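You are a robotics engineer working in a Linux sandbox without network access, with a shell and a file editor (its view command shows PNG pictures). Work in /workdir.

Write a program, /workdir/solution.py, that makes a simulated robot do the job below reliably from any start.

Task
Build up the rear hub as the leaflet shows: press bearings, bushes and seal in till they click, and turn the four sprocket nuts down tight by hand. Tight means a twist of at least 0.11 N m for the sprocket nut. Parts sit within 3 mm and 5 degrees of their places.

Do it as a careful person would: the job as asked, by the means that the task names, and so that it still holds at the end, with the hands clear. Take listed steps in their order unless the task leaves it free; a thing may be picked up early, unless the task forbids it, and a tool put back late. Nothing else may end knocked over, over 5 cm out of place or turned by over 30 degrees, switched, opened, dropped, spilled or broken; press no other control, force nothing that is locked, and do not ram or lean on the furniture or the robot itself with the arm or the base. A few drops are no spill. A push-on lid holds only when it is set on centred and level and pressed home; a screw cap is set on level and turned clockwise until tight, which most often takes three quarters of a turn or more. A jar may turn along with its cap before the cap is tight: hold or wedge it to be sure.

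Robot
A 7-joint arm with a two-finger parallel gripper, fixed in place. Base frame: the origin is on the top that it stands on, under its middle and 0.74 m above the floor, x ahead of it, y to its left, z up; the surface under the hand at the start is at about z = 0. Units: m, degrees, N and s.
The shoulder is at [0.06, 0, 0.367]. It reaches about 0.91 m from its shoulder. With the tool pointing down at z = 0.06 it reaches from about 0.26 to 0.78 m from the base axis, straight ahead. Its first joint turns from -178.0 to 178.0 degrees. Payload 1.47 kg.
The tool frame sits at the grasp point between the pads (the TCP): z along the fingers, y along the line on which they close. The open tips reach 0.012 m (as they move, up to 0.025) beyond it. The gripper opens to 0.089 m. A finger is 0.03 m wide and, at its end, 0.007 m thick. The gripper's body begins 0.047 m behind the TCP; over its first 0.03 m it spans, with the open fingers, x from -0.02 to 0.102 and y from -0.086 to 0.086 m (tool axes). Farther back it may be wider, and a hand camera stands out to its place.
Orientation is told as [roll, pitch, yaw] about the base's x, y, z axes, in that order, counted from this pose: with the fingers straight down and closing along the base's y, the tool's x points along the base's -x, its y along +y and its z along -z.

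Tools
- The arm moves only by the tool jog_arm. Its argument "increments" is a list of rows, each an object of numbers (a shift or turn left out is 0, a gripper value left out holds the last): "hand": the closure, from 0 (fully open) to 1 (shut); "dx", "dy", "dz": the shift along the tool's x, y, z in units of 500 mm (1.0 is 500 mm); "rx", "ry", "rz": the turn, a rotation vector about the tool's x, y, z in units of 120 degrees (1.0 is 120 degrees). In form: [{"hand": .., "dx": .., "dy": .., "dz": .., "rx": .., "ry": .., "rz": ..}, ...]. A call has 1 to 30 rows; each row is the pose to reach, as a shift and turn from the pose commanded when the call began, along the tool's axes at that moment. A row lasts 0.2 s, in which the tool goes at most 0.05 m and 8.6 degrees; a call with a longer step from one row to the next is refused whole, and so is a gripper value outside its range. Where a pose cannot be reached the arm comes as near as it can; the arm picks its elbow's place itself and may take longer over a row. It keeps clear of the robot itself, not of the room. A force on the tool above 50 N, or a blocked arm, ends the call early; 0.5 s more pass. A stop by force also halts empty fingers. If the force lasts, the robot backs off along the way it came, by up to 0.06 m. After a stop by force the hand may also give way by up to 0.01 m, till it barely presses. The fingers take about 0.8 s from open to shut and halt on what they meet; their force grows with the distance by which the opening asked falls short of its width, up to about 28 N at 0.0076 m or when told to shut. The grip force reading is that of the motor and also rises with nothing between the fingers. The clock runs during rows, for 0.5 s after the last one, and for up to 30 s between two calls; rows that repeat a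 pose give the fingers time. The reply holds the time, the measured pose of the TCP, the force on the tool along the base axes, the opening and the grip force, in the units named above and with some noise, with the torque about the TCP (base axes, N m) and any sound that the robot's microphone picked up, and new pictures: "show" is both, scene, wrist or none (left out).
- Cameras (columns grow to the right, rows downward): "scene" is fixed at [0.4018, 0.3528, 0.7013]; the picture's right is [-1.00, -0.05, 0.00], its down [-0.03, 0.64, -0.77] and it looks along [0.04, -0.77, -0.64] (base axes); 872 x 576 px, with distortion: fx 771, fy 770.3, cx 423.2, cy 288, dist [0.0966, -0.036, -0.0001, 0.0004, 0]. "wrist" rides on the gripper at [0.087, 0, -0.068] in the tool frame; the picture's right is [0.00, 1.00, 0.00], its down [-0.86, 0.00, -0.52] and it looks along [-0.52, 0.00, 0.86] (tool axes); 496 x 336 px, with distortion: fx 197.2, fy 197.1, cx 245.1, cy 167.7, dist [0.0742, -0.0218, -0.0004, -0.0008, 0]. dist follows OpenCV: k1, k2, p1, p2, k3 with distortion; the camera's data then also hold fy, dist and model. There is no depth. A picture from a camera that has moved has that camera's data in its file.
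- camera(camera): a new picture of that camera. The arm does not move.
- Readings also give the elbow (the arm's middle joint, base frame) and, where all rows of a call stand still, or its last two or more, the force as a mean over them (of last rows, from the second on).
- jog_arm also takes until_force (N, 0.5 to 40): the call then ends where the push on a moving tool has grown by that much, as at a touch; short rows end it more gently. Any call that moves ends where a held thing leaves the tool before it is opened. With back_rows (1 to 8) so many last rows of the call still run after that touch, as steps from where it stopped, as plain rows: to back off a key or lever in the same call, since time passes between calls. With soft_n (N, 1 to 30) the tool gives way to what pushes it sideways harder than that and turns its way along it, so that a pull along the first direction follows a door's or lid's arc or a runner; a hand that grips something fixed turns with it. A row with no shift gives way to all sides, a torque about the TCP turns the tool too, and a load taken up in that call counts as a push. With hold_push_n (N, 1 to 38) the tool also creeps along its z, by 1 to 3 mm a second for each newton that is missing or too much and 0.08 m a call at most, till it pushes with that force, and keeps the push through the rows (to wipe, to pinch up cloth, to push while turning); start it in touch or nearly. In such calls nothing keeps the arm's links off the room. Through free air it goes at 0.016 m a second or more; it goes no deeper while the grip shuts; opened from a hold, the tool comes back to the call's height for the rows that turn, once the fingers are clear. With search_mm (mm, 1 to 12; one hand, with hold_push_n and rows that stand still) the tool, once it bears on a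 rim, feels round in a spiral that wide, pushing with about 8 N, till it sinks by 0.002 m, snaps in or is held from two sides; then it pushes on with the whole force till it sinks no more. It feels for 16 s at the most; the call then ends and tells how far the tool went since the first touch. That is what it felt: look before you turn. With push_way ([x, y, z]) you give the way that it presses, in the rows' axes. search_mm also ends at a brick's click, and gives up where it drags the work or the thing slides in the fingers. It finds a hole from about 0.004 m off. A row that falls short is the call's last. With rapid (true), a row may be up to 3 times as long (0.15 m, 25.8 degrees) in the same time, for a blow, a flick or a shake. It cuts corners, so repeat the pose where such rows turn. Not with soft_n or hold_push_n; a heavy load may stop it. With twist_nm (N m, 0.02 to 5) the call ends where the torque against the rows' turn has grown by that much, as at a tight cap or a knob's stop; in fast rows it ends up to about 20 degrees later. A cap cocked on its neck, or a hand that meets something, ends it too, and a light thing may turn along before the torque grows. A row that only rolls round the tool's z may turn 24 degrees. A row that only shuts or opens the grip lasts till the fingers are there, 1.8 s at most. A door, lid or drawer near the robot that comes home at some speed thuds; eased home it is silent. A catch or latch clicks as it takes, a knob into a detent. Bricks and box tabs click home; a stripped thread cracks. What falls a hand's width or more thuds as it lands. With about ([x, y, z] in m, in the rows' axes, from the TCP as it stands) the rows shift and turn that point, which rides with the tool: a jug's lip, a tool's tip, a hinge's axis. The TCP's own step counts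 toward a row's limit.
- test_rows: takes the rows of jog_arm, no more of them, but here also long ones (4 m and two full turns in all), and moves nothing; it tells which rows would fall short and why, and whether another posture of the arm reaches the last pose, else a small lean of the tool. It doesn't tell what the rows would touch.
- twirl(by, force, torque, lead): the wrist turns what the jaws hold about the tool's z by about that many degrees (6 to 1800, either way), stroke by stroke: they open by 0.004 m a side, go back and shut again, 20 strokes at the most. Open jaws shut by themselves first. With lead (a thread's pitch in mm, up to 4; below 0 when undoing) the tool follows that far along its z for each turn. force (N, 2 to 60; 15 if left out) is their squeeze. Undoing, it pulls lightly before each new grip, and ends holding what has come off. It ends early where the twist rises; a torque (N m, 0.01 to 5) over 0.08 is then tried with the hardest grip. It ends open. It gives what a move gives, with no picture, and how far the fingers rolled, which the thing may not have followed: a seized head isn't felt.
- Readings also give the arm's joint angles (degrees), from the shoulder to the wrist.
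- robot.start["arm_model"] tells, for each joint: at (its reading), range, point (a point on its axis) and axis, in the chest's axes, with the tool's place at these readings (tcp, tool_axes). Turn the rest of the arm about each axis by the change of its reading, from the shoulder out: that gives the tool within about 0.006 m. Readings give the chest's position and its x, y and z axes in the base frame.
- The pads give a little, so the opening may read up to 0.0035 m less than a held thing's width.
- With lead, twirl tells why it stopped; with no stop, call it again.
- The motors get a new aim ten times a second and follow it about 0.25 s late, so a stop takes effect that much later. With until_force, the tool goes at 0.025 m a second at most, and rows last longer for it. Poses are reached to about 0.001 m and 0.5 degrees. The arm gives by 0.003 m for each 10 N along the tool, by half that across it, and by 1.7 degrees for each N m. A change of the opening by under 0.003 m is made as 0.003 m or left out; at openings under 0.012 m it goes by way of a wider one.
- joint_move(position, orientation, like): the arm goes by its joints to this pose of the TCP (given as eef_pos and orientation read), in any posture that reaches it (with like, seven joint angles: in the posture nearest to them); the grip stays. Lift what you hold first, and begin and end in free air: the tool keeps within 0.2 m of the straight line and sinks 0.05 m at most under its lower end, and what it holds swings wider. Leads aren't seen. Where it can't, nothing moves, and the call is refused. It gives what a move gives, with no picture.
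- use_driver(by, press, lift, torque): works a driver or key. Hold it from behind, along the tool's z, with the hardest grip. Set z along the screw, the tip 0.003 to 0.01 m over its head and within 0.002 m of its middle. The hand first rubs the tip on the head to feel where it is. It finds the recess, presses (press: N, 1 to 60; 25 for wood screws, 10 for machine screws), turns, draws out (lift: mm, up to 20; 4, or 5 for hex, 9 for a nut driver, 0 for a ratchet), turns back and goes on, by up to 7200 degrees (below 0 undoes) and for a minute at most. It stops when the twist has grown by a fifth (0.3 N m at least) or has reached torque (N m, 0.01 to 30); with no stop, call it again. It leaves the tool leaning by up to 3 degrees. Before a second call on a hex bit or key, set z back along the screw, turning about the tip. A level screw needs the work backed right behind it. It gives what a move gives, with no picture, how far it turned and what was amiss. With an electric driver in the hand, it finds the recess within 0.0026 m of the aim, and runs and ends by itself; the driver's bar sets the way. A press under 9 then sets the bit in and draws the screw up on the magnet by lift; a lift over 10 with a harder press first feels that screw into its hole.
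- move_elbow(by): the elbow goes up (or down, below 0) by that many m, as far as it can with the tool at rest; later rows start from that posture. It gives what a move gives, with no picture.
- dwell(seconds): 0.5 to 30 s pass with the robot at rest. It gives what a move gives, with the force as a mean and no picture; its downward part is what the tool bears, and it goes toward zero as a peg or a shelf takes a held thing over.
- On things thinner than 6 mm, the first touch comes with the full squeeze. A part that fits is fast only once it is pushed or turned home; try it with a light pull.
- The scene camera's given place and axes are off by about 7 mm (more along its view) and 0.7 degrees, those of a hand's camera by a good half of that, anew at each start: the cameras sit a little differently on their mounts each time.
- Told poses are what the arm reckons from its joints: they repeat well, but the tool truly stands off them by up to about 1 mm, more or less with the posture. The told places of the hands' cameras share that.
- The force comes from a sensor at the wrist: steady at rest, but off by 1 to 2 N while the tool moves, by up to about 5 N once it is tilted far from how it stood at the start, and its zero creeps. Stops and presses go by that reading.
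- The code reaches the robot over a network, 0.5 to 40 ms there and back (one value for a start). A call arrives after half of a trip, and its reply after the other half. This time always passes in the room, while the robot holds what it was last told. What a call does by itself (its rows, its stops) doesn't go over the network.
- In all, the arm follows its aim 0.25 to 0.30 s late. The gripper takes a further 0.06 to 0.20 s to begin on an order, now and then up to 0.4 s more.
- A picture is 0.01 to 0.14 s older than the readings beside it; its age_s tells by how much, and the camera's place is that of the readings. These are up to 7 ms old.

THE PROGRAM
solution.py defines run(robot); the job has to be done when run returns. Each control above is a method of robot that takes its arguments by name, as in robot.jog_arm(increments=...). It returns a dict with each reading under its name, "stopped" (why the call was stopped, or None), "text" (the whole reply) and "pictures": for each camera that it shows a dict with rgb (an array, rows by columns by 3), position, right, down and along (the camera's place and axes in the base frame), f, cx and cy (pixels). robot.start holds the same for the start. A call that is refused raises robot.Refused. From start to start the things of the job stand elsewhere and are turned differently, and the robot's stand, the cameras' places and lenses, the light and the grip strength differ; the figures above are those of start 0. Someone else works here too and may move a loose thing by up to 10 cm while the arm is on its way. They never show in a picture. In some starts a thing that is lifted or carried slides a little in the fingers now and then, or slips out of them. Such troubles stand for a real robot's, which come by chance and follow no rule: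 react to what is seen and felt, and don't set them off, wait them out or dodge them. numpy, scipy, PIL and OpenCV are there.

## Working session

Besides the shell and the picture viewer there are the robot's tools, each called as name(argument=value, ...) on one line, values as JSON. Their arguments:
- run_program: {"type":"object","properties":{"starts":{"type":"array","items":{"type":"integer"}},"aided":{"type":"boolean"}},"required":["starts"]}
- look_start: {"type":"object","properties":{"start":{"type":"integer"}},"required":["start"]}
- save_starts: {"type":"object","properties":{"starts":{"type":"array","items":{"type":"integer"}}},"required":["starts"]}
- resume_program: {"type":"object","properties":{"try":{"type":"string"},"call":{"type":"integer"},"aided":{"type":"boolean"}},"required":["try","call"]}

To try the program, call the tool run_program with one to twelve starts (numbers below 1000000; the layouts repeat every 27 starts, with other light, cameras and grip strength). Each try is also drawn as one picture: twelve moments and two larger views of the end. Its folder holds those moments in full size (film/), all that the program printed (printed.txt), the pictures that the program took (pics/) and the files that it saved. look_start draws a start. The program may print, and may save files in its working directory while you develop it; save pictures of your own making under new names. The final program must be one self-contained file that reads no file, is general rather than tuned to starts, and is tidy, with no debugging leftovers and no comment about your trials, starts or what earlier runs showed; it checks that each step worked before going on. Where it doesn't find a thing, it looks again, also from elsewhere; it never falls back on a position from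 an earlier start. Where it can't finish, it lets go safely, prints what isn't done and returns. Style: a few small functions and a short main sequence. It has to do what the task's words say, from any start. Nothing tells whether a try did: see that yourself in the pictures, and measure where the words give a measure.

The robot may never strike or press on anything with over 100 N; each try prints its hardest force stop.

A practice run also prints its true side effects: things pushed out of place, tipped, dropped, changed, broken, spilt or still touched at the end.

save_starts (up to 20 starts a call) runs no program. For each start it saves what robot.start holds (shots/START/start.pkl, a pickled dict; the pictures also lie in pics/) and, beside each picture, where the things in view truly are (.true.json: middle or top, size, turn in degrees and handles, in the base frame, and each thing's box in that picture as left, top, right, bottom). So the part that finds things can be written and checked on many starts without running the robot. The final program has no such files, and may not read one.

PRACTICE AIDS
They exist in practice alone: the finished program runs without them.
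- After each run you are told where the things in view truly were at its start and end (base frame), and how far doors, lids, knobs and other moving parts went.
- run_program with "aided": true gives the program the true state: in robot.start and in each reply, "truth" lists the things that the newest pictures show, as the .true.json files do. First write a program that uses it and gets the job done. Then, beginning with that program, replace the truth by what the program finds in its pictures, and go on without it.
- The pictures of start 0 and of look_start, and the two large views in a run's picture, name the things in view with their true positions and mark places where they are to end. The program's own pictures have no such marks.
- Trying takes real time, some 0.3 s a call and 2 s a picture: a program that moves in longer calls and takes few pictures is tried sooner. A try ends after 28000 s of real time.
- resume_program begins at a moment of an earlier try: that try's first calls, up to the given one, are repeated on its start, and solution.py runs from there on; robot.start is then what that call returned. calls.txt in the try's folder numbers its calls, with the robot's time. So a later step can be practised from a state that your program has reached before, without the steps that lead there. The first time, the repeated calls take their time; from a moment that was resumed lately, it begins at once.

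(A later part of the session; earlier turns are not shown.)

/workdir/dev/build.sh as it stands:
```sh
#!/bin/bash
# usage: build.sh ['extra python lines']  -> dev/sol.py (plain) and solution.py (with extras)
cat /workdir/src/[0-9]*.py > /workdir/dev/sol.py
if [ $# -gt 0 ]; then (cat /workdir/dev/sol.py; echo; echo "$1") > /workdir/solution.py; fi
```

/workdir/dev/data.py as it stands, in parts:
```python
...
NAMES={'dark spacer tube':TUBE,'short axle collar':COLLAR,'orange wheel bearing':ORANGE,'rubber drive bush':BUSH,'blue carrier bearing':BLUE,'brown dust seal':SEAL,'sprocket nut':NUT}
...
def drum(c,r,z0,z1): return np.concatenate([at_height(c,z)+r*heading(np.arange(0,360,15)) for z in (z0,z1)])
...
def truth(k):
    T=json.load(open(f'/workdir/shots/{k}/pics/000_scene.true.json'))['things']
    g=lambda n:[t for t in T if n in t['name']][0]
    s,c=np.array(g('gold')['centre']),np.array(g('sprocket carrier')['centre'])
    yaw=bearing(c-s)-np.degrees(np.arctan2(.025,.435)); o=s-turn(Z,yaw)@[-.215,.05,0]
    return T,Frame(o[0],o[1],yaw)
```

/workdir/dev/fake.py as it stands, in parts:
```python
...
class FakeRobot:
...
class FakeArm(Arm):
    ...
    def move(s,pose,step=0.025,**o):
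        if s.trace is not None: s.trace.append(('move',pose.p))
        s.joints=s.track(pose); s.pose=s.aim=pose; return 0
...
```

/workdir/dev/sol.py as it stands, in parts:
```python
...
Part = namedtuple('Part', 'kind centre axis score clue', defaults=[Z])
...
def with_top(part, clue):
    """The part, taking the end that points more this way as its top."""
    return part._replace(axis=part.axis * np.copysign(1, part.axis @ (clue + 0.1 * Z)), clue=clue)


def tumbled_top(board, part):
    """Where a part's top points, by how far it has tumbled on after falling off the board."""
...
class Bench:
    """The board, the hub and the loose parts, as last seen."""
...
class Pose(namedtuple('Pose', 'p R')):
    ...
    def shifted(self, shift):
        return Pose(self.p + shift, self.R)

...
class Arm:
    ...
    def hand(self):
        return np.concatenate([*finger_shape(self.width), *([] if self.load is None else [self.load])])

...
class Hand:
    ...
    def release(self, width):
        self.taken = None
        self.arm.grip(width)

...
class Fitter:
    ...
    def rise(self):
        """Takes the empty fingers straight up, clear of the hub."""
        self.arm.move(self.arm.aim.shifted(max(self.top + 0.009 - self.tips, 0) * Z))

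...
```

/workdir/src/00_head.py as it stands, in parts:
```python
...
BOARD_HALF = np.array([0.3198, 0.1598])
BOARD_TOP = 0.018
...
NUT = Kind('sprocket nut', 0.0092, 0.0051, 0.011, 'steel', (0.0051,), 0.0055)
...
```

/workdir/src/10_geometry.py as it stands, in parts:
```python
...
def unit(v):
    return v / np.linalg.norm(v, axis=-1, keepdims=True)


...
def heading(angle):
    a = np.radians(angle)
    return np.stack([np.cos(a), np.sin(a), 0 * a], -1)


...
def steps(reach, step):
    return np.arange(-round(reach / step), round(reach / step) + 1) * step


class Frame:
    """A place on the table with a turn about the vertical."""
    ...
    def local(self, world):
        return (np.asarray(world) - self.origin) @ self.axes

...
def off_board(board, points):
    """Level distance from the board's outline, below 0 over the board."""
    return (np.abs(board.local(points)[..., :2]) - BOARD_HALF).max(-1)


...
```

```bash
cd /workdir; cat src/50_skills.py
```

```text
# ---------------------------------------------------------------- handling

SEAL_GRIP = 0.040    # the seal is only lightly squeezed, so that it stays round
SLOW = 0.0005        # a row so short that a touch tilts nothing in the fingers
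NUT_TORQUE = 0.18
NUT_GRIP = 0.1213    # fingertips this high hold a nut all the way down, and clear the carrier's boss


def is_on_hub(part):
    return part.centre[2] > 0.07


class Hand:
    """Picks things up and sets them down."""

    def __init__(self, arm, eyes):
        self.arm, self.eyes, self.bench = arm, eyes, arm.bench
        self.taken = self.grasp = None    # the part in the fingers, as it stood, and how it was taken
        self.misses = []                  # poses at which the fingers failed to take hold
        self.chosen = []                  # places that the hand has gone to for a part

    def best_grasp(self, grasps, thing, hover=HOVER):
        def missed(pose):
            return any(gap(pose.p, miss.p) < 0.02 and np.abs(pose.R - miss.R).max() < 0.3 for miss in self.misses)
        return first_that_fits(self.arm, [(cost + 12 * missed(g.pose), g) for cost, g in grasps], thing, hover)

    def effort(self, part):
        return (abs(gap(part.centre, SHOULDER) - 0.48) + (part.axis[2] < 0.999) + 0.3 * ramp(part.score, 0.6, 0.2)
                + 0.7 * sum(gap(part.centre, place) < 0.01 for place in self.chosen) - 9 * is_on_hub(part))

    def choose(self, kind):
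        """The handiest loose part of a kind; while one is missing, looks over the whole board and then on the hub."""
        for search in (partial(self.eyes.survey, FRONT_ROW, BACK_ROW), partial(self.eyes.search_hub, kind)):
            if len(self.bench.loose(kind)) < self.bench.to_fit.count(kind):
                search()
        if not self.bench.loose(kind):
            raise Lost(f'no {kind.name} is in sight')
        part = min(self.bench.loose(kind), key=self.effort)
        self.chosen.append(part.centre)
        return part

    def approach(self, part):
        """Brings the open hand over a part and looks again; gives the part as seen and its grasp."""
        kind, views = part.kind, []
        if not stands(part):
            views = self.eyes.look_round(part.centre, (60, -60), 0.18, part)
            part = self.eyes.refit(part, views)
        for _ in range(3):
            if part is None or part.kind != kind:
                break
            grasp = self.best_grasp(small_part_grasps(part), part)
            log('grasp', grasp.pose.local(part.centre), 'facing', wrap(bearing(grasp.pose.R[:, 1]) + 90 - outward(part.centre)), 'tilt', np.degrees(np.arcsin(grasp.pose.R[2, 0])), grasp.opening, grasp.set_tilt)  # DEBUG
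            self.arm.grip(grasp.opening)
            self.arm.travel(grasp.pose.back(HOVER))
            views.append(self.eyes.view())
            planned, part = part, self.eyes.refit(part, views[-1:])
            if part and len(views) > 1 and gap(part.centre, planned.centre) < 0.008:
                part = self.eyes.refit(part, views)
            if part and part.kind == kind and is_alike(part, planned):
                return part, grasp._replace(pose=grasp.pose.shifted(part.centre - planned.centre))
            if not part or part.kind != kind:
                self.misses.append(grasp.pose)
        raise Lost(f'the {kind.name} is not where it was')

    def close_on(self, grasp, kind):
        """Goes in from the hover and shuts the fingers; backs off unless they hold the right width."""
        arm = self.arm
        short = arm.feel(grasp.pose, 5)
        if short < 0.003:
            arm.grip(SEAL_GRIP if kind is SEAL else 0)
        log('closed', 'short', short, 'w', arm.width, arm.reply['finger_force'], arm.reply['force'])  # DEBUG
        if short < 0.003 and -0.007 < arm.width - grasp.width < 0.003 and arm.reply['finger_force'] > 2:
            return True
        self.misses.append(grasp.pose)
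        arm.grip(grasp.opening)
        arm.move(grasp.pose.back(HOVER))
        return False

    def lift(self, part, grasp):
        self.taken, self.grasp = part, grasp._replace(pose=self.arm.pose)
        self.bench.forget(part)
        self.note_load()
        self.arm.lift(0.04)

    def note_load(self):
        self.arm.hold(self.grasp.pose.local(drum_points(drum_of(self.taken))))

    def take(self, part, grasp):
        if not self.close_on(grasp, part.kind):
            raise Lost(f'the fingers missed the {part.kind.name}')
        self.lift(part, grasp)

    def top_with(self, axes):
        """Where the held part's top points when the tool has these axes."""
        return axes @ (self.taken.axis @ self.grasp.pose.R)

    def release(self, width):
        self.taken = None
        self.arm.grip(width)

    def retrieve(self, part, grasps):
        """Takes a part from where it has fallen and sets it on the board."""
        grasp = self.best_grasp(grasps, part)
        log('retrieve', grasp.pose.local(part.centre), 'tool', grasp.pose.R[:, 2], grasp.opening, grasp.set_tilt)  # DEBUG
        self.arm.grip(grasp.opening)
        self.arm.travel(grasp.pose.back(HOVER))
        self.take(part, grasp)
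        return self.stand_down()

    def fetch(self, part):
        """Picks up a small part, upright and held so that it can go straight in."""
        if is_on_hub(part):
            part = self.retrieve(part, small_part_grasps(part))
        for _ in range(6):
            self.take(*self.approach(part))
            if self.grasp.set_tilt is None:
                return
            part = self.stand_down()
        raise Lost(f'the {part.kind.name} will not stand upright')

    def set_downs(self, opening):
        """The ways to set the held part on the board: the tool's pose, and the part at rest."""
        arm, kind = self.arm, self.taken.kind
        hand = np.concatenate([*finger_shape(arm.width), *finger_shape(opening)])
        for spot, swing in product(self.bench.free_spots(kind.radius)[:40], (0, 45, -45, 90, -90)):
            axes = tool_axes(outward(spot) + swing, self.grasp.set_tilt or 0)
            lowest = (np.r_[arm.load, hand] @ axes[2]).min()
            pose = Pose(at_height(spot - axes @ arm.load.mean(0), BOARD_TOP - lowest), axes)
            if arm.fits(pose.shifted(0.01 * Z), hand, 0.009) and arm.solve(pose.back(0.04)) is not None:
                top = self.top_with(axes)
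                upright = abs(top[2]) > np.cos(np.radians(tipping_angle(kind)))
                centre = spot + (kind.height / 2 if upright else kind.radius) * Z
                yield pose, Part(kind, centre, unit(top * (Z if upright else X + Y)), 1, top)

    def can_be_righted(self, part):
        with suppress(Lost):
            return stands(part) or self.best_grasp([g for g in small_part_grasps(part) if g[0] < NOT_UPRIGHT], part)
        return False

    def stand_down(self):
        """Sets the held part down on a free spot of the board; gives the part as it then stands."""
        arm = self.arm
        opening = max(arm.width, self.grasp.width) + 0.01
        handy = (way for way in islice(self.set_downs(opening), 15) if self.can_be_righted(way[1]))
        pose, part = next(chain(handy, self.set_downs(opening)), (None, None))
        if not part:
            raise Lost('there is no free spot on the board')
        arm.travel(pose.shifted(0.025 * Z))
        short = arm.feel(pose.shifted(-0.008 * Z), 3)
        log('stood down', brief(part), 'short', short - 0.008, 'w', arm.width)  # DEBUG
        self.bench.parts.append(part)
        self.release(opening)
        arm.move(arm.pose.back(0.04), step=0.012)
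        return part

    def settle(self, piece, grasps):
        """Finds the carrier or the sprocket after a mishap, and lays it flat on the board if it is not."""
        self.bench.forget(piece)
        part = self.eyes.search_board(piece)
        height = min(piece.middle, BOARD_TOP + piece.kind.height / 2, key=lambda z: abs(z - part.centre[2]))
        if not stands(part) or abs(height - part.centre[2]) > 0.003:
            part = self.retrieve(part, leaning_grasps(grasps(piece), piece.ring, part))
            height = part.centre[2]
        piece.rest_at(at_height(part.centre, height))
        self.bench.forget(part)
        self.bench.pieces.append(piece)
        self.eyes.locate(piece)

    def fetch_piece(self, piece, grasps):
        """Picks up the carrier or the sprocket; gives the hand's pose in the piece's frame."""
        arm = self.arm
        for _ in range(4):
            grasp, before = self.best_grasp(grasps(piece), piece, 0.05), piece.frame
            arm.grip(grasp.opening)
            arm.travel(grasp.pose.back(0.05))
            if not self.eyes.confirm(piece):
                if not self.eyes.locate(piece):
                    break
            elif gap(piece.frame.origin, before.origin) < 0.003:
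                if self.close_on(grasp._replace(pose=piece.frame.carry(before.relate(grasp.pose))), piece.kind):
                    self.bench.forget(piece)
                    self.lift(piece.ring, grasp)
                    return piece.frame.relate(self.grasp.pose)
        self.bench.forget(piece)
        raise Lost(f'the {piece.kind.name} is not where it was')

    def let_go(self):
        """Sets down what is still between the fingers, or notes what has dropped; tells whether it set a part down."""
        arm = self.arm
        if self.taken and arm.load is None:
            arm.grip(0)
            log('shut', arm.width, arm.reply['finger_force'])  # DEBUG
            if arm.width > 0.003:
                self.note_load()
        if arm.load is not None:
            arm.lift(0.03)
            return bool(self.stand_down())
        if self.taken:
            self.bench.parts.append(self.taken._replace(clue=self.top_with(arm.pose.R)))
        self.taken = None
        return False

    def recover(self):
        if not self.let_go() and self.bench.to_fit[0] not in (CARRIER, SPROCKET):
            self.eyes.survey(FRONT_ROW)


class Fitter:
    """Builds up the hub."""

    def __init__(self, hand):
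        self.hand, self.arm, self.eyes, self.bench = hand, hand.arm, hand.eyes, hand.bench
        self.sag = 0.0      # how much too high the arm reckons itself at the hub
        self.clicked = 0    # the number of parts that have been pressed in
        self.faults = []

    @property
    def hub(self):
        return self.bench.hub

    @property
    def tips(self):
        return self.arm.tips - self.sag

    @property
    def top(self):
        return max(top for _, _, top in self.hub.bulk)

    def over(self, place, height, width=None):
        """The upright pose that puts the fingertips at this height over a place on the hub."""
        p = at_height(self.hub.frame.world(place), height + self.sag + tip_reach(width or self.arm.width))
        return Pose(p, tool_axes(outward(self.hub.top)))

    def check_hub(self):
        """Goes over the hub and makes sure of where it stands."""
        hang = 0 if self.arm.load is None else self.arm.load[:, 2].max() - tip_reach(self.arm.width)
        for _ in range(3):
            above = self.over(CENTRE, self.top + max(hang + 0.015, 0.035))
            self.arm.travel(above.shifted(-0.035 * above.R[:, 0]))
            if self.eyes.confirm(self.hub):
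                return
            self.eyes.locate(self.hub)
        raise Lost('the hub is not where it was')

    def sink(self, height, force, step):
        """Feels straight down toward a height of the fingertips; tells how far over it they stop."""
        self.arm.feel(self.arm.aim.shifted((height - self.tips) * Z), force, step)
        return self.tips - height

    def rise(self):
        """Takes the empty fingers straight up, clear of the hub."""
        self.arm.move(self.arm.aim.shifted(max(self.top + 0.009 - self.tips, 0) * Z))

    def touch(self, place, height, width=0.0):
        """Sets the fingertips lightly on a place of the hub; tells how far over this height they bear."""
        self.rise()
        self.arm.grip(width)
        self.arm.move(self.over(place, self.top + 0.009))
        self.sink(height - 0.004, 3, 2 * SLOW)
        log('touch', 'off', (self.tips - height) * 1e3, said(self.arm.reply))  # DEBUG
        return self.tips - height

    def press(self, force):
        self.sink(self.tips - 0.02, force, 0.002)
        log('press', force, self.tips, said(self.arm.reply))  # DEBUG

    def insert(self, kind, place, rim, depth):
        """Brings a part to the hole at a place on the hub and sets it in, unless it has dropped straight into it."""
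        part = self.hand.choose(kind)
        is_in = gap(part.centre, self.hub.frame.world(place)) < 0.003 and part.centre[2] < rim + kind.height / 2 - MM
        if is_in:
            self.bench.forget(part)
            self.arm.grip(2 * kind.radius + 0.008)
        else:
            self.hand.fetch(part)
        self.check_hub()
        self.arm.move(self.over(place, self.tips))
        if not is_in:
            self.set_in(kind, rim, depth)

    def set_in(self, kind, rim, depth):
        """Feels the held part so deep into the hole under it, and lets go."""
        arm, at_rim, leeway = self.arm, rim + kind.height - kind.hold, 0.0018
        self.sink(at_rim + 0.003, 4, 0.005)
        self.sink(at_rim - 0.003, 2, SLOW)
        log('lowered', kind.name, 'sunk', (at_rim - self.tips) * 1e3, said(arm.reply))  # DEBUG
        if self.tips < at_rim - 0.001:
            self.sink(at_rim - depth - 0.002, 3, max(depth / 12, SLOW))
            log('  on, short', (self.tips - at_rim + depth) * 1e3, said(arm.reply))  # DEBUG
        if self.tips > at_rim - depth + 0.0008:
            was = arm.pose.p  # DEBUG
            arm.search(3, 0.004)
            log('  searched, short', (self.tips - at_rim + depth) * 1e3, (arm.pose.p - was)[:2] * 1e3, said(arm.reply))  # DEBUG
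            if 'sank' in str(arm.reply['stopped']):
                leeway = 0.005    # it is in, but may have slid down in the fingers
        if not -0.0018 < self.tips - at_rim + depth < leeway:
            raise Lost(f'the {kind.name} does not go in')
        self.hand.release(max(arm.width, 2 * kind.radius) + 0.008)

    def take_out(self, kind, place, rim):
        """Lifts out a part that has jammed in its hole, if it still stands out of it."""
        width = 2 * kind.radius
        self.rise()
        self.arm.grip(width + 0.014)
        grasp = Grasp(self.over(place, rim + 0.001, width), width, width + 0.014, 0)
        if self.hand.close_on(grasp, kind):
            self.hand.lift(Part(kind, at_height(self.arm.pose.p, rim + 0.002), Z, 1), grasp)
            raise Lost(f'the {kind.name} went in askew')

    def nudge_down(self, kind, place, rim, top):
        """Sets the fingertips on a part in its hole, and brings it down to near this height."""
        width = 0.02 if kind is SEAL else 0
        if self.touch(place, top, width) > 0.004:
            self.press(6)
        if self.tips > top + 0.004:
            self.take_out(kind, place, rim)
            self.touch(place, top, width)

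    def press_in(self, kind, place, rim, top):
        """Sets a part into its hole and presses it till it clicks; its top is then at this height."""
        self.insert(kind, place, rim, kind.height - kind.hold)
        snaps = self.arm.sounds['snap']
        self.nudge_down(kind, place, rim, top)
        self.hub.bulk = self.hub.bulk + [(place, kind.radius, top)]
        for force in (34, 38, 40):
            self.press(force)
            if self.arm.sounds['snap'] > snaps:
                self.clicked += 1
                return self.rise()
        if abs(self.tips - top) > 0.002:
            raise Trouble(f'the {kind.name} does not go home')
        self.faults.append(f'a {kind.name} is in, but did not click')
        self.rise()

    def all_hold(self):
        """Whether the parts that were pressed in still hold; a bush that has popped is pressed anew by its stud."""
        for place in [*STUDS, *STUDS]:
            if self.arm.sounds['snap'] - self.arm.sounds['pop'] >= self.clicked:
                return True
            self.touch(place, STUD_TOP)
            self.press(38)
            self.rise()
        return False

    def mount(self, piece, grasps, middle, entry):
        """Puts the carrier or the sprocket on, its middle at this height; its pins or studs meet earlier by entry."""
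        arm, name = self.arm, piece.kind.name
        if piece not in self.bench.pieces:
            self.hand.settle(piece, grasps)
        arm.grip(0.06)
        self.check_hub()
        grip = self.hand.fetch_piece(piece, grasps).shifted((middle - piece.middle + self.sag) * Z)
        x, y, yaw = self.hub.frame.pose
        poses = [Frame(x, y, yaw + quarter).carry(grip) for quarter in range(0, 360, 90)]
        poses = [pose for pose in poses if all(arm.solve(pose.shifted(z * Z)) is not None for z in (0, entry + 0.025))]
        if not poses:
            raise Lost('the hub is out of reach')
        seat = min(poses, key=lambda pose: np.abs(arm.solve(pose)[[2, 4, 6]]).sum())
        arm.travel(seat.shifted((entry + 0.025) * Z))
        self.eyes.view()  # DEBUG
        for twist in (0, 1.2, -1.2):
            arm.feel(Pose(seat.p + (entry + 0.004) * Z, turn(Z, twist) @ seat.R), 4)
            arm.feel(arm.aim.shifted(-0.011 * Z), 2.5, SLOW)
            log('entered', name, (arm.pose.p - seat.p) * 1e3, said(arm.reply))  # DEBUG
            if arm.pose.p[2] > seat.p[2] + entry - 0.004:
                arm.search(4, 0.004)
                log('searched', (arm.pose.p - seat.p) * 1e3, said(arm.reply))  # DEBUG
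            if arm.pose.p[2] < seat.p[2] + entry - 0.004:
                arm.feel(Pose(at_height(arm.pose.p, seat.p[2] - 0.002), arm.aim.R), 5, 2 * SLOW)
                log('mounted', name, (arm.pose.p - seat.p) * 1e3, said(arm.reply))  # DEBUG
                return self.hand.release(arm.width + 0.009)
        raise Lost(f'the {name} does not go on')

    def press_flat(self, name, height):
        """Feels a face between the studs, and presses where it is above this height, till two sides in a row are down."""
        was_down = False
        for side in (0, 180, 90, 270, 0, 180):
            is_down = self.touch(0.054 * heading(side), height) < 0.0017
            if is_down and was_down:
                return self.rise()
            if not is_down:
                self.press(15)
            was_down = is_down
        raise Trouble(f'the {name} does not lie flat')

    def fit_tube(self):
        self.check_hub()
        self.sag += self.touch(0.026 * X, HUB_TOP)
        self.rise()
        self.insert(TUBE, CENTRE, BORE_TOP, BORE_TOP + TUBE.height - TUBE.hold - HUB_TOP)
        self.rise()

    def fit_carrier(self):
        self.mount(self.bench.carrier, carrier_grasps, CARRIER_TOP - CARRIER.height / 2 - MM, 0.014)
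        self.hub.outline, self.hub.bulk = MOUNTED_OUTLINE, MOUNTED_BULK
        self.press_flat('carrier', CARRIER_TOP)
        self.all_hold()

    def fit_sprocket(self):
        self.mount(self.bench.sprocket, sprocket_grasps, BOSS_TOP + 0.0025, 0.009)
        self.hub.outline, self.hub.bulk = WHEEL_OUTLINE, WHEEL_BULK
        self.press_flat('sprocket', SPROCKET_TOP)

    def tighten(self):
        """Turns the nut between the fingers till the twist rises with the fingers clear of the carrier's boss."""
        arm, stud = self.arm, self.arm.pose.p
        for _ in range(8):
            upright = tool_axes(bearing(arm.pose.R[:, 0]))
            arm.feel(Pose(at_height(stud, arm.pose.p[2] + NUT_GRIP - self.tips), upright), 4, 0.002)
            log('regrip', self.tips, arm.width, said(arm.reply))  # DEBUG
            arm.note(arm.robot.twirl(by=760, torque=NUT_TORQUE, lead=0.01))
            log('twirl', self.tips, (arm.pose.p - stud)[:2] * 1e3, arm.reply['force'], said(arm.reply))  # DEBUG
            if 'torque' in str(arm.reply['stopped']) and self.tips > BOSS_TOP + 0.0003:
                return True
            arm.grip(2 * NUT.radius + 0.009)
        return False

    def fit_nut(self, place):
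        self.insert(NUT, place, STUD_TOP, 0.0038)
        self.hub.outline = self.hub.outline[:, gap(self.hub.outline[0], place) > 0.01]
        if QUICK: self.hub.bulk = self.hub.bulk + [(place, 0.0098, 0.135)]; return self.rise()  # DEBUG
        tight = self.tighten()
        is_down = abs(self.touch(place, SPROCKET_TOP + NUT.height, 0.009)) < 0.002
        self.rise()
        if not (tight and is_down):
            raise Lost('a sprocket nut is not tight')
        self.hub.bulk = self.hub.bulk + [(place, 0.0098, STUD_TOP)]

    def fit_collar(self):
        if not self.all_hold():
            self.faults.append('a pressed part has come loose')
        self.insert(COLLAR, CENTRE, BOSS_TOP, BOSS_TOP - BLUE_TOP)
        self.hub.bulk = self.hub.bulk + [(CENTRE, 0.015, 0.137)]
        self.nudge_down(COLLAR, CENTRE, BOSS_TOP, COLLAR_TOP)
        self.press(10)
        if abs(self.tips - COLLAR_TOP) > 0.002:
            self.faults.append('the axle collar is not home')
        self.rise()

    def steps(self):
        """One for each part of the leaflet."""
        return [self.fit_tube,
                partial(self.press_in, ORANGE, CENTRE, HUB_TOP, HUB_TOP),
                *[partial(self.press_in, BUSH, place, HUB_TOP, BUSH_TOP) for place in POCKETS],
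                self.fit_carrier,
                partial(self.press_in, BLUE, CENTRE, BOSS_TOP, BLUE_TOP),
                partial(self.press_in, SEAL, CENTRE, BOSS_TOP, BOSS_TOP),
                self.fit_sprocket,
                *[partial(self.fit_nut, place) for place in STUDS],
                self.fit_collar]
```

```bash
cd /workdir/dev; ls -t | head -60; cat t_dry.py fake.py data.py; cat tr7.py drops.py t_free.py
```

```text
sol.py
t_reach2.py
t_reach.py
o.png
g030.png
g2.txt
g028.png
g1.txt
t_surveys.py
t_free.py
o2.png
t_tint.py
src_ctx7a
t_view.py
drops.py
tr7.py
tr6.py
src_ctx6a
dry.txt
tr5.py
t_dry.py
t_wheel2.py
src_ctx5a
t_wheel.py
t_box.py
t_17.py
src_ctx3
t_spr2.py
t_spr.py
fake.py
t_slide.py
t_lie.py
tr4.py
tr3.py
crop.py
lg.sh
tr2.py
tr1.py
old_collect.py
build.sh
t_why2.py
t_why.py
t_plan.py
t_parts.py
t_near.py
t_cal.py
t_board.py
data.py
cal.pkl
ex3.py
ex5.py
ex4.py
ex2.py
kin.py
topv.py
fitgeo.py
mont.py
ex1.py
base.py
from fake import *
import traceback
def dry(k):
    T,B=truth(k); b=Bench(B); arm=FakeArm(FakeRobot(k),b); msgs=[]
    g=lambda n:[t for t in T if n in t['name']][0]
    for p,n in ((b.hub,'rear hub'),(b.carrier,'sprocket carrier'),(b.sprocket,'gold')): p.frame=Frame(*g(n)['centre'][:2],g(n)['yaw'])
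    for t in T:
        if t['name'] in NAMES:
            kind=NAMES[t['name']]; c=np.array(t['centre']); tl=t['tilt']
            out=B.local(c); out=B.axes@unit(out-np.clip(out,[*-BOARD_HALF,-1],[*BOARD_HALF,1])+1e-9)
            ax=Z if tl in (0,180) else heading(t["yaw"]+90+(45 if k==17 and kind is NUT else 0)) if tl==90 else np.cos(np.radians(tl))*Z+np.sin(np.radians(tl))*out
            if tl in (0,180,90): c[2]=(BOARD_TOP if off_board(B,c)<0 else 0)+(kind.radius if tl==90 else kind.height/2)
            p=Part(kind,c,ax,1); p=with_top(p,tumbled_top(B,p)); b.parts.append(p)
            if tl in (0,180) and (p.axis[2]<0)!=(tl==180): msgs.append('WRONG TOP '+kind.name)
    class E(Eyes):
        def view(s): return None
        def confirm(s,p): return True
        def refit(s,p,v): return p
    eyes=E(arm); arm.reply=dict(arm.reply,finger_force=28,stopped=None)
    class H(Hand):
        def close_on(s,grasp,squeeze=0):
            arm.move(grasp.pose); arm.width=grasp.width
            if grasp.set_tilt is not None: msgs.append('%.0f>%d'%(np.degrees(np.arcsin(grasp.pose.R[2,0])),grasp.set_tilt))
            return True
    class F(Fitter):
        def insert(s,kind,place,rim,depth):
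            n=len(msgs); s.hand.fetch(kind); s.check_hub(); arm.move(s.over(place,rim+kind.height-kind.hold-depth)); s.hand.release(arm.width+.008)
            if len(msgs)>n: msgs.insert(n,'|'+kind.name.split()[1])
        def touch(s,*a): s.rise(); return 0
        def press(s,f): pass
        def sink(s,*a): pass
        def press_in(s,kind,place,rim,top): s.insert(kind,place,rim,kind.height-kind.hold); s.rise()
    def feel(pose,force,step=0): arm.move(pose.shifted(0.002*Z) if step==0.001 else pose.shifted(0.008*Z) if force==3 else pose); return 0
    arm.feel=feel; sol.QUICK=True
    f=F(H(arm,eyes)); t0=time.time()
    for name,step in f.steps():
        try: step()
        except Trouble as e: msgs.append('FAIL %s: %s [%s]'%(name,e,'>'.join(x.name for x in traceback.extract_tb(e.__traceback__)[2:]))); f.hand.release(0.03)
    return '%d (%.0fs) '%(k,time.time()-t0)+' '.join(msgs)
if __name__=='__main__':
    from multiprocessing import Pool
    for line in Pool(2).imap(dry,[int(a) for a in sys.argv[1:]] or range(27)): print(line,flush=True)
from data import *
import sol
sol.log=lambda *a: None
class FakeRobot:
    class Refused(Exception): pass
    def __init__(s,k): s.start=pickle.load(open('/workdir/shots/%d/start.pkl'%k,'rb'))
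class FakeArm(Arm):
    trace=None
    def track(s,pose):
        j=s.joints.copy()
        for _ in range(40):
            now,piv,ax=s.forward(j); e=np.r_[pose.p-now.p,0.3*Rotation.from_matrix(pose.R@now.R.T).as_rotvec()]
            if e@e<1e-8: break
            J=np.r_[np.cross(ax,now.p-piv).T,0.3*ax.T]; j=np.clip(j+np.degrees(J.T@np.linalg.solve(J@J.T+1e-4*np.eye(6),e)),*s.limits.T)
        return j
    def swing(s,pose,joints):
        if s.trace is not None: s.trace.append(('swing',pose.p,s.joints,joints))
        s.pose=s.aim=pose; s.joints=joints
    def move(s,pose,step=0.025,**o):
        if s.trace is not None: s.trace.append(('move',pose.p))
        s.joints=s.track(pose); s.pose=s.aim=pose; return 0
    def grip(s,w): s.load=None; s.width=max(w,0)
def from_state(run,n,k):
    mount,board,pieces,parts=pickle.load(open('/workdir/runs/%s/state%d.pkl'%(run,n),'rb'))
    b=Bench(Frame(*board)); b.pieces=[]
    for name,pose,outline,bulk in pieces: p=getattr(b,name); p.frame,p.outline,p.bulk=Frame(*pose),outline,bulk; b.pieces.append(p)
    b.parts=[Part(KINDS[p[0]],*p[1:]) for p in parts]
    return FakeArm(FakeRobot(k),b)
import sys; sys.path.insert(0,'/workdir/dev')
from sol import *
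import pickle,json,time,glob
from mont import mont
CAL=pickle.load(open('/workdir/dev/cal.pkl','rb'))
NAMES={'dark spacer tube':TUBE,'short axle collar':COLLAR,'orange wheel bearing':ORANGE,'rubber drive bush':BUSH,'blue carrier bearing':BLUE,'brown dust seal':SEAL,'sprocket nut':NUT}
def load(k):
    c=CAL[k]; S=[s for s in pickle.load(open(c['dir']+'/shots.pkl','rb')) if s['cam']=='wrist']
    return S,S[0]['all'],c['mount'],Frame(*c['board']),Frame(*c['hub'])
def drum(c,r,z0,z1): return np.concatenate([at_height(c,z)+r*heading(np.arange(0,360,15)) for z in (z0,z1)])
def hid(v,s,T):
    g=lambda n:[t for t in T if n in t['name']][0]['centre']
    H=[s['p']+f@s['R'].T for f in finger_shape(s['width'])]
    H=[f[i:i+30] for f in H for i in range(0,len(f)-15,15)]
    H+=[drum(g('rear hub'),.08,.018,.093),drum(g('sprocket carrier'),.066,.018,.06),drum(g('gold'),.082,.018,.038),grid([-.14,.14],[-.12,.22],[.06,.1]),drum([.02,0.02,0],.135,0,.06),s['p']+block(.03,.045,[.045,.06])@s['R'].T]
    return grown(np.any([hull_mask(v,h) for h in H],0),2)
def tilt_of(p): return np.degrees(np.arccos(min(1,abs(p.axis[2]))))
def crop(v,c,part=None,txt='',n=50,sc=3):
    u=v.project(np.array(c)); im=cv2.getRectSubPix(v.rgb.astype(np.uint8),(n,n),(u.real,u.imag)); im=cv2.resize(im,None,fx=sc,fy=sc,interpolation=cv2.INTER_CUBIC)
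    if part is not None:
        o,f,b,fs=rims(part.kind,part.centre[None],part.axis[None],v.place)
        for L in (o,f,b) if fs[0] else (o,):
            for q in (v.project(L[0])-u)*sc+(n*sc-1)/2*(1+1j): cv2.circle(im,(int(round(q.real)),int(round(q.imag))),1,(255,0,255),-1)
    cv2.putText(im,txt,(2,12),0,0.42,(255,255,0),1); return im
def truth(k):
    T=json.load(open(f'/workdir/shots/{k}/pics/000_scene.true.json'))['things']
    g=lambda n:[t for t in T if n in t['name']][0]
    s,c=np.array(g('gold')['centre']),np.array(g('sprocket carrier')['centre'])
    yaw=bearing(c-s)-np.degrees(np.arctan2(.025,.435)); o=s-turn(Z,yaw)@[-.215,.05,0]
    return T,Frame(o[0],o[1],yaw)
def TRIAL(f):
    arm,eyes,hand,bench=f.arm,f.eyes,f.hand,f.bench
    eyes.get_bearings()
    seed=int(np.asarray(arm.robot.start['pictures']['scene']['rgb']).sum()); rng=np.random.default_rng(seed)
    SCEN={(.546,.102):'A',(.412,-.351):'A',(.565,-.098):'B',(.525,-.147):'B',(.407,-.208):'B',(.527,.051):'C',(.515,-.261):'C',(.444,-.301):'E',(.483,.087):'E',(.292,.4):'E',(.593,.036):'D',(.429,-.233):'D'}
    scenario=SCEN[min(SCEN,key=lambda k:gap(k,bench.hub.frame.origin))]; log('scenario',scenario)
    def pictures(name,target,far):
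        arm.move(arm.pose.shifted(0.04*Z)); arm.grip(0); n=SHOTS[0]
        for way in (0,100,-100,180):
            with suppress(Lost): eyes.look(target,Z+0.55*heading(outward(target)+way),far,bench.hub)
        log('DATA',name,n,SHOTS[0]); pickle.dump((name,n,SHOTS[0],eyes.mount,bench.board.pose,bench.hub.frame.pose,bench.hub.bulk,[(p.name,p.frame.pose) for p in bench.pieces],[(KINDS.index(p.kind),*p[1:]) for p in bench.parts]),open('drops.pkl','ab'))
    def drop(kind):
        try:
            hand.fetch(kind)
            above=f.over(CENTRE,f.top+0.045); arm.travel(above.shifted(-0.03*above.R[:,0]*-1*0+np.r_[rng.uniform(-.045,.045,2),rng.uniform(0,0.03)]))
            hand.release(arm.width+0.012); pictures(kind.name,bench.hub.top,0.2)
        except Trouble as e: log('trouble',e); hand.taken=None; arm.grip(0.07)
    def drop_piece(piece,grasps,rise):
        home=piece.frame.origin
        hand.fetch_piece(piece,grasps); share=rng.uniform(0.3,1.0); log('share',share)
        arm.travel(Pose(at_height(hand.taken_at.p+share*(bench.hub.frame.origin-home),hand.taken_at.p[2]+rise),arm.aim.R))
        hand.release(arm.width+0.012); keepb=bench.hub.bulk; bench.hub.bulk=keepb
        pictures(piece.name,at_height(0.7*bench.hub.frame.origin+0.3*home,0.1),0.3)
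    def mount_carrier():
        f.mount(bench.carrier,carrier_grasps,CARRIER_RISE,0.014); f.hub.outline,f.hub.bulk=MOUNTED_OUTLINE,f.hub.bulk+[(0.065,0.11),(0.057,0.129)]; f.rise()
    if scenario=='A':
        for kind in (TUBE,ORANGE,BUSH,BUSH,BUSH): drop(kind)
    if scenario=='B':
        drop_piece(bench.carrier,carrier_grasps,0.11)
    if scenario=='C':
        mount_carrier(); drop(BLUE); drop(SEAL)
    if scenario=='E':
        mount_carrier(); drop_piece(bench.sprocket,sprocket_grasps,0.135)
    if scenario=='D':
        mount_carrier(); f.mount(bench.sprocket,sprocket_grasps,BOSS_TOP-0.0325,0.009); f.hub.outline,f.hub.bulk=WHEEL_OUTLINE,f.hub.bulk[:2]+[(0.077,0.116),(0.062,0.129)]; f.rise()
        for kind in (NUT,NUT,COLLAR,NUT): drop(kind)
from crop import *
def drops(run):
    f=open('/workdir/runs/%s/drops.pkl'%run,'rb'); out=[]
    while True:
        try: out.append(pickle.load(f))
        except EOFError: return out
if __name__=='__main__':
    ims=[]
    for s in sys.argv[1:]:
        run='031_start'+s; S=shots(run)
        for d in drops(run):
            name,a,b=d[:3]
            hub=np.array([*d[5][:2],0])
            T=S[b-1]['truth']
            near=[(t['name'],(np.array(t['centre'])-hub).round(3).tolist(),t['tilt']) for t in T if gap(t['centre'],hub)<0.13 and 'hub' not in t['name']]
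            print(s,name,a,b,near)
            for k in (a,a+1):
                im=np.uint8(S[k]['rgb']).copy(); cv2.putText(im,s+' '+name,(2,14),0,0.5,(255,255,0),1); ims.append(im)
    sheet(ims,'/workdir/dev/o.png',4)
from drops import *
import time, sol
SPROCKET = Kind('sprocket', 0.0715, 0.0297, 0.006, 'gold', (), 0.0055)
CARRIER = Kind('carrier', 0.064, 0.0239, 0.014, 'iron', (), 0.0055)
def plain_maps(view, board):
    rgb = blur(view.rgb, 0.6)
    tints, light = tint(rgb), rgb.mean(2)
    wood = (off_board(board, ground_points(view, BOARD_TOP)) < 0) & (np.linalg.norm(tints - WOOD_TINT, axis=2) < 0.15)
    tints, light = tints - np.median(tints[wood], 0), light / np.median(light[wood])
    like = {look: ramp(np.linalg.norm(tints - tone, axis=2), 0.4, 0.25) for look, tone in TINTS.items()}
    red, blue = np.moveaxis(tints, 2, 0)
    like['gold'] = ramp(red + blue, -0.04, -0.12) * ramp(red, -0.2, -0.14) * ramp(red, 0.2, 0.1)
    like['iron'] = ramp(blue, 0.06, 0.14) * ramp(light, 0.85, 0.65)
    for look in ('orange','blue'): like[look]=np.maximum(like[look],0.5*ramp(blue,0.03,0.1))
    like['black'] = ramp(light, 0.6, 0.3) * ramp(red, -0.27, -0.2)
    like['steel'] = ramp(red + blue, -0.08, 0) * ramp(light, 1.3, 1)
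    return {look: np.float32(2 * share - 1) for look, share in like.items()}
class Ev(Evidence):
    def __init__(self, view, board, hidden):
        self.view, self.board = view, board
        self.maps, self.known = plain_maps(view, board), np.ones(hidden.shape, np.float32)
        self.forget(hidden)
def leaning(poses):
    return poses[:, :3], turn(poses[:, 3:] @ [X, Y], 1) @ Z
def fit_freely(evidence, kind, spots):
    def score(poses):
        return np.mean([e.support(kind, *leaning(poses)) for e in evidence], 0)
    strength = 0
    for e in evidence:
        size = kind.radius * e.view.lens[0, 0] / np.linalg.norm(spots.mean(0) - e.view.place)
        strength = strength + sample(blur(np.maximum(e.maps[kind.look], 0), 0.7 * size), e.view.project(spots))
    leans = grid(steps(90, 22.5), steps(90, 22.5))
    poses = np.array([[*spot, *lean] for spot, lean in product(spots[np.argsort(-strength)[:120]], leans[gap(leans, 0 * Z) < 100])])
    seeds = poses[np.argsort(-score(poses))[:40:10]]
    support, pose = max((climb(score, seed, [kind.radius / 8] * 3 + [8, 8]) for seed in seeds), key=lambda fit: fit[0])
    if kind.radius > 0.05:
        print('   rough', pose)
        outline = (SPROCKET_OUTLINE - 0.035 * Z) if kind is SPROCKET else CARRIER_OUTLINE - 0.04 * Z
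        def match(poses):
            axes = turn(poses[:, 3:5] @ [X, Y], 1) @ turn(Z * poses[:, 5:], 1)
            points = np.einsum('nij,apj->anpi', axes, outline) + poses[:, None, :3]
            pixels = [e.view.project(points) for e in evidence]
            return np.mean([e.view.edge_match(p[0], p[1] - p[0]).mean(1) for e, p in zip(evidence, pixels)], 0)
        poses = np.r_[pose, 0] + grid(steps(.002,.002), steps(.002,.002), steps(.006,.002), steps(4,4), steps(4,4), steps(42, 4))
        m, pose = climb(match, poses[match(poses).argmax()], [MM] * 3 + [2, 2, 2]); print('   match', m, pose)
        pose = pose[:5]
    centres, axes = leaning(pose[None])
    return Part(kind, centres[0], axes[0], support / (4 * kind.radius ** 2 / MM ** 2))
def view_of(s, mount):
    view = View(s, mount); pose = Pose(s['p'], s['R'])
    shapes = [finger[i:i + 30] for finger in finger_shape(s['width']) for i in range(0, len(finger) - 15, 15)] + [block(0.03, 0.045, [0.045, 0.06])]
    view.blank(covered(view, [pose.world(shape) for shape in shapes])); return view
NAMES={'spacer tube':(TUBE,'spacer'),'orange bearing':(ORANGE,'orange'),'drive bush':(BUSH,'bush'),'blue bearing':(BLUE,'blue'),'dust seal':(SEAL,'seal'),'sprocket nut':(NUT,'nut'),'axle collar':(COLLAR,'collar'),'carrier':(CARRIER,'sprocket carrier'),'sprocket':(SPROCKET,'gold')}
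if __name__=='__main__':
  ims=[]
  for st in sys.argv[1:]:
    run='031_start'+st; S=shots(run); seen=[]
    for d in drops(run):
        name,a,b,mount,board,hub=d[:6]; board,hub=Frame(*board),Frame(*hub); kind,tn=NAMES[name]
        views=[view_of(s,mount) for s in S[a:b]]
        ev=[Ev(v,board,v.shown==0) for v in views]
        big=kind.radius>0.05
        if kind.look=='steel':
            for e in ev: e.forget(~hull_mask(e.view,drum_points(drum(hub.origin,0.066,0.115,0.135)))|covered(e.view,[drum_points(drum(hub.origin,0.0295,0.115,0.12))]+[drum_points(drum(hub.world(p),0.004,0.115,0.128)) for p in STUDS],1))
        for e in ev:
            if seen: e.forget(covered(e.view,[e.outline(p) for p in seen],1))
        spots=hub.world(grid(steps(.25,.01),steps(.25,.01),np.arange(.02,.15,.01))) if big else hub.world(grid(steps(.075,.004),steps(.075,.004),np.arange(.083,.135,.004)))
        t0=time.time(); part=fit_freely(ev,kind,spots); seen.append(part)
        TRUTH[0]=[t for s in S[a:b] for t in s['truth']]
        print(st,brief(part),true_near(part.centre,tn),'%.1fs'%(time.time()-t0))
        for e in ev[:4]:
            v=e.view; c=v.project(part.centre); n=160 if big else 80; k=240/n
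            im=cv2.resize(cv2.getRectSubPix(np.uint8(v.rgb),(n,n),(c.real,c.imag)),(240,240),interpolation=cv2.INTER_CUBIC)
            o=(v.project(e.outline(part))-c)*k+120+120j; cv2.polylines(im,[np.int32(np.c_[o.real,o.imag])],True,(0,255,0)); ims.append(im)
  sheet(ims,'/workdir/dev/o.png',8)
```

```bash
cd /workdir/dev; ./build.sh; cat crop.py lg.sh; cat > t_dry.py <<'EOF'
from fake import *
import traceback
def dry(k):
    T,B=truth(k); b=Bench(B); arm=FakeArm(FakeRobot(k),b); msgs=[]
    g=lambda n:[t for t in T if n in t['name']][0]
    for p,n in ((b.hub,'rear hub'),(b.carrier,'sprocket carrier'),(b.sprocket,'gold')): p.frame=Frame(*g(n)['centre'][:2],g(n)['yaw'])
    for t in T:
        if t['name'] in NAMES:
            kind=NAMES[t['name']]; c=np.array(t['centre']); tl=t['tilt']
            out=B.local(c); out=B.axes@unit(out-np.clip(out,[*-BOARD_HALF,-1],[*BOARD_HALF,1])+1e-9)
            ax=Z if tl in (0,180) else heading(t["yaw"]+90+(45 if k==17 and kind is NUT else 0)) if tl==90 else np.cos(np.radians(tl))*Z+np.sin(np.radians(tl))*out
            if tl in (0,180,90): c[2]=(BOARD_TOP if off_board(B,c)<0 else 0)+(kind.radius if tl==90 else kind.height/2)
            p=Part(kind,c,ax,1); p=with_top(p,tumbled_top(B,p)); b.parts.append(p)
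            if tl in (0,180) and (p.axis[2]<0)!=(tl==180): msgs.append('WRONG TOP '+kind.name)
    class E(Eyes):
        def view(s): return None
        def confirm(s,p): return True
        def refit(s,p,v): return p
    eyes=E(arm); arm.reply=dict(arm.reply,finger_force=28,stopped=None)
    class H(Hand):
        def close_on(s,grasp,kind):
            arm.move(grasp.pose); arm.width=grasp.width
            if grasp.set_tilt is not None: msgs.append('%s:%.0f>%d'%(kind.name.split()[-1],np.degrees(np.arcsin(grasp.pose.R[2,0])),grasp.set_tilt))
            return True
    class F(Fitter):
        def set_in(s,kind,rim,depth):
            arm.move(arm.pose.shifted((rim+kind.height-kind.hold-depth-s.tips)*Z)); s.hand.release(arm.width+.008)
        def touch(s,*a): s.rise(); return 0
        def press(s,f): arm.sounds['snap']+=1
        def sink(s,*a): pass
        def nudge_down(s,*a): pass
    def feel(pose,force,step=0): arm.move(pose.shifted(0.002*Z) if step==0.001 else pose.shifted(0.008*Z) if force==3 else pose); return 0
    arm.feel=feel; sol.QUICK=True
    f=F(H(arm,eyes)); t0=time.time()
    for step in f.steps():
        try: step()
        except Trouble as e: msgs.append('FAIL %s: %s [%s]'%(b.to_fit[0].name,e,'>'.join(x.name for x in traceback.extract_tb(e.__traceback__)[2:]))); f.hand.release(0.03)
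        del b.to_fit[0]
    return '%d (%.0fs) '%(k,time.time()-t0)+' '.join(msgs)
if __name__=='__main__':
    from multiprocessing import Pool
    for line in Pool(2).imap(dry,[int(a) for a in sys.argv[1:]] or range(27)): print(line,flush=True)
EOF
python - <<'EOF'
s=open('fake.py').read(); s=s[:s.index('def from_state')]; open('fake.py','w').write(s)
s=open('data.py').read(); s=s.replace("def drum(c,r,z0,z1)","def drum_(c,r,z0,z1)"); open('data.py','w').write(s)
EOF
export OMP_NUM_THREADS=1; timeout 560 python t_dry.py
```

```text
import sys,pickle,numpy as np,cv2
sys.path.insert(0,'/workdir/dev')
from sol import *
def shots(run):
    f=open('/workdir/runs/%s/shots.pkl'%run,'rb'); out=[]
    while True:
        try: out.append(pickle.load(f))
        except EOFError: return out
def crops(run,name,maxd=0.2,size=28,zoom=7):
    out=[]
    for s in shots(run):
        v=View(s)
        for t in s['truth']:
            if name in t['name']:
                c=np.array(t['centre']); d=np.linalg.norm(c-v.place); px=v.project(c)
                x,y=int(px.real),int(px.imag)
                if d<maxd and size<x<496-size and size<y<336-size and c[2]<0.05:
                    im=cv2.resize(np.uint8(s['rgb'])[y-size:y+size,x-size:x+size],None,fx=zoom*.6,fy=zoom*.6,interpolation=cv2.INTER_CUBIC)
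                    im=np.uint8(255*(im/255)**0.6)
                    cv2.putText(im,'%.0fs t%s y%s'%(s['time'],t['tilt'],t['yaw']),(2,14),0,0.5,(255,255,0),1)
                    out.append(im)
    return out
def sheet(ims,path,n=6):
    ims=ims+[np.zeros_like(ims[0])]*(-len(ims)%n)
    cv2.imwrite(path,np.vstack([np.hstack(ims[i:i+n]) for i in range(0,len(ims),n)])[...,::-1])
if __name__=='__main__':
    sheet(crops(sys.argv[1],sys.argv[2],float(sys.argv[3]))[:24],'/workdir/dev/o.png')
#!/bin/bash
# lg.sh run from to : compact log
awk -v a=${2:-0} -v b=${3:-99999} '$1>=a && $1<=b' /workdir/runs/$1/log.txt | sed -E 's/force: \[[^]]*\] \| //; s/ +/ /g; s/\[ /[/g; s/ \]/]/g; s/it sank and bears again, or is held from two sides/sank/; s/stop [0-9]+: force/F/; s/\| heard:.*//' | cut -c1-${W:-210}
0 (22s) bush:0>0 bush:-20>60 carrier:0>0 seal:-15>-35 sprocket:0>0 nut:20>15 collar:0>0
1 (22s) bush:40>35 carrier:0>0 seal:20>55 sprocket:0>0 nut:0>0 collar:-30>55
2 (24s) bush:-35>0 bush:-25>60 carrier:0>0 seal:-15>-10 sprocket:0>0 nut:10>10 nut:20>15
3 (21s) bush:-15>-15 bush:-20>60 carrier:0>0 seal:0>0 sprocket:0>0 nut:10>10 nut:-5>60 collar:-30>55
4 (20s) tube:-30>60 bush:20>20 carrier:0>0 sprocket:0>0 nut:-15>-10 collar:-30>55
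5 (19s) bush:35>35 bush:-20>60 carrier:0>0 seal:30>60 sprocket:0>0
6 (23s) bush:25>45 carrier:0>0 seal:25>45 sprocket:0>0 nut:0>0 nut:0>0 nut:-15>-10 collar:-30>55
7 (18s) bush:20>15 carrier:0>0 seal:10>5 sprocket:0>0 nut:0>0
8 (29s) bush:30>30 bush:-20>60 bush:-30>60 bush:-20>60 carrier:0>0 seal:10>5 sprocket:0>0 nut:0>0 nut:-15>-10
9 (23s) bush:10>10 carrier:0>0 seal:10>5 sprocket:0>0 nut:0>0 nut:0>0
10 (29s) bush:20>15 bush:-20>60 carrier:0>0 sprocket:0>0 nut:-15>-10 nut:-15>-10 nut:60>-30 nut:-10>60
11 (28s) bush:30>30 carrier:0>0 seal:20>45 sprocket:0>0 nut:60>-30 nut:-10>60 nut:-10>60 collar:-30>55
12 (36s) bush:0>0 bush:-30>60 bush:-20>60 bush:60>-30 bush:-10>60 carrier:0>0 seal:30>30 sprocket:0>0 nut:0>0 nut:-10>60 collar:-35>45
13 (18s) bush:10>10 carrier:0>0 seal:10>30 sprocket:0>0 nut:-10>60
14 (26s) bush:0>0 bush:10>10 bush:30>30 carrier:0>0 seal:20>15 sprocket:0>0 collar:-30>55
15 (24s) bush:30>30 carrier:0>0 seal:30>30 sprocket:0>0 nut:-15>-10 collar:0>0
16 (18s) bush:25>25 bush:-20>60 carrier:0>0 seal:10>5 sprocket:0>0 nut:-15>-10
17 (24s) bush:30>30 carrier:0>0 seal:20>15 sprocket:0>0 nut:60>-30 nut:35>-30 nut:-10>60
18 (20s) bush:0>0 bush:40>35 carrier:0>0 seal:40>60 sprocket:0>0 collar:-30>55
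19 (20s) bush:30>30 carrier:0>0 seal:10>5 sprocket:0>0 nut:-15>-10 collar:-30>55
20 (21s) bush:-30>60 bush:-20>60 carrier:0>0 seal:10>5 sprocket:0>0 nut:-15>-10 nut:-10>60 collar:-30>55
21 (26s) bush:-15>-15 carrier:0>0 seal:-15>-10 sprocket:0>0 nut:0>0 nut:20>15 nut:-10>60
22 (28s) bush:0>0 bush:10>10 bush:-20>60 carrier:0>0 seal:30>30 sprocket:0>0 nut:-15>-10
23 (34s) bush:20>15 carrier:0>0 seal:30>30 sprocket:0>0 nut:-15>-10 nut:-15>60 nut:-10>60 collar:-30>55
24 (41s) bush:10>10 bush:5>5 bush:-20>60 carrier:0>0 seal:30>30 sprocket:0>0 nut:0>0 nut:60>-30 nut:45>-20 nut:-15>60 nut:0>60
25 (25s) bush:0>0 bush:30>30 carrier:0>0 seal:10>5 sprocket:0>0 nut:-15>-10 collar:0>0
26 (34s) bush:10>10 bush:30>30 carrier:0>0 seal:20>15 sprocket:0>0 nut:0>0 nut:0>0 nut:60>-30 nut:50>-20
```

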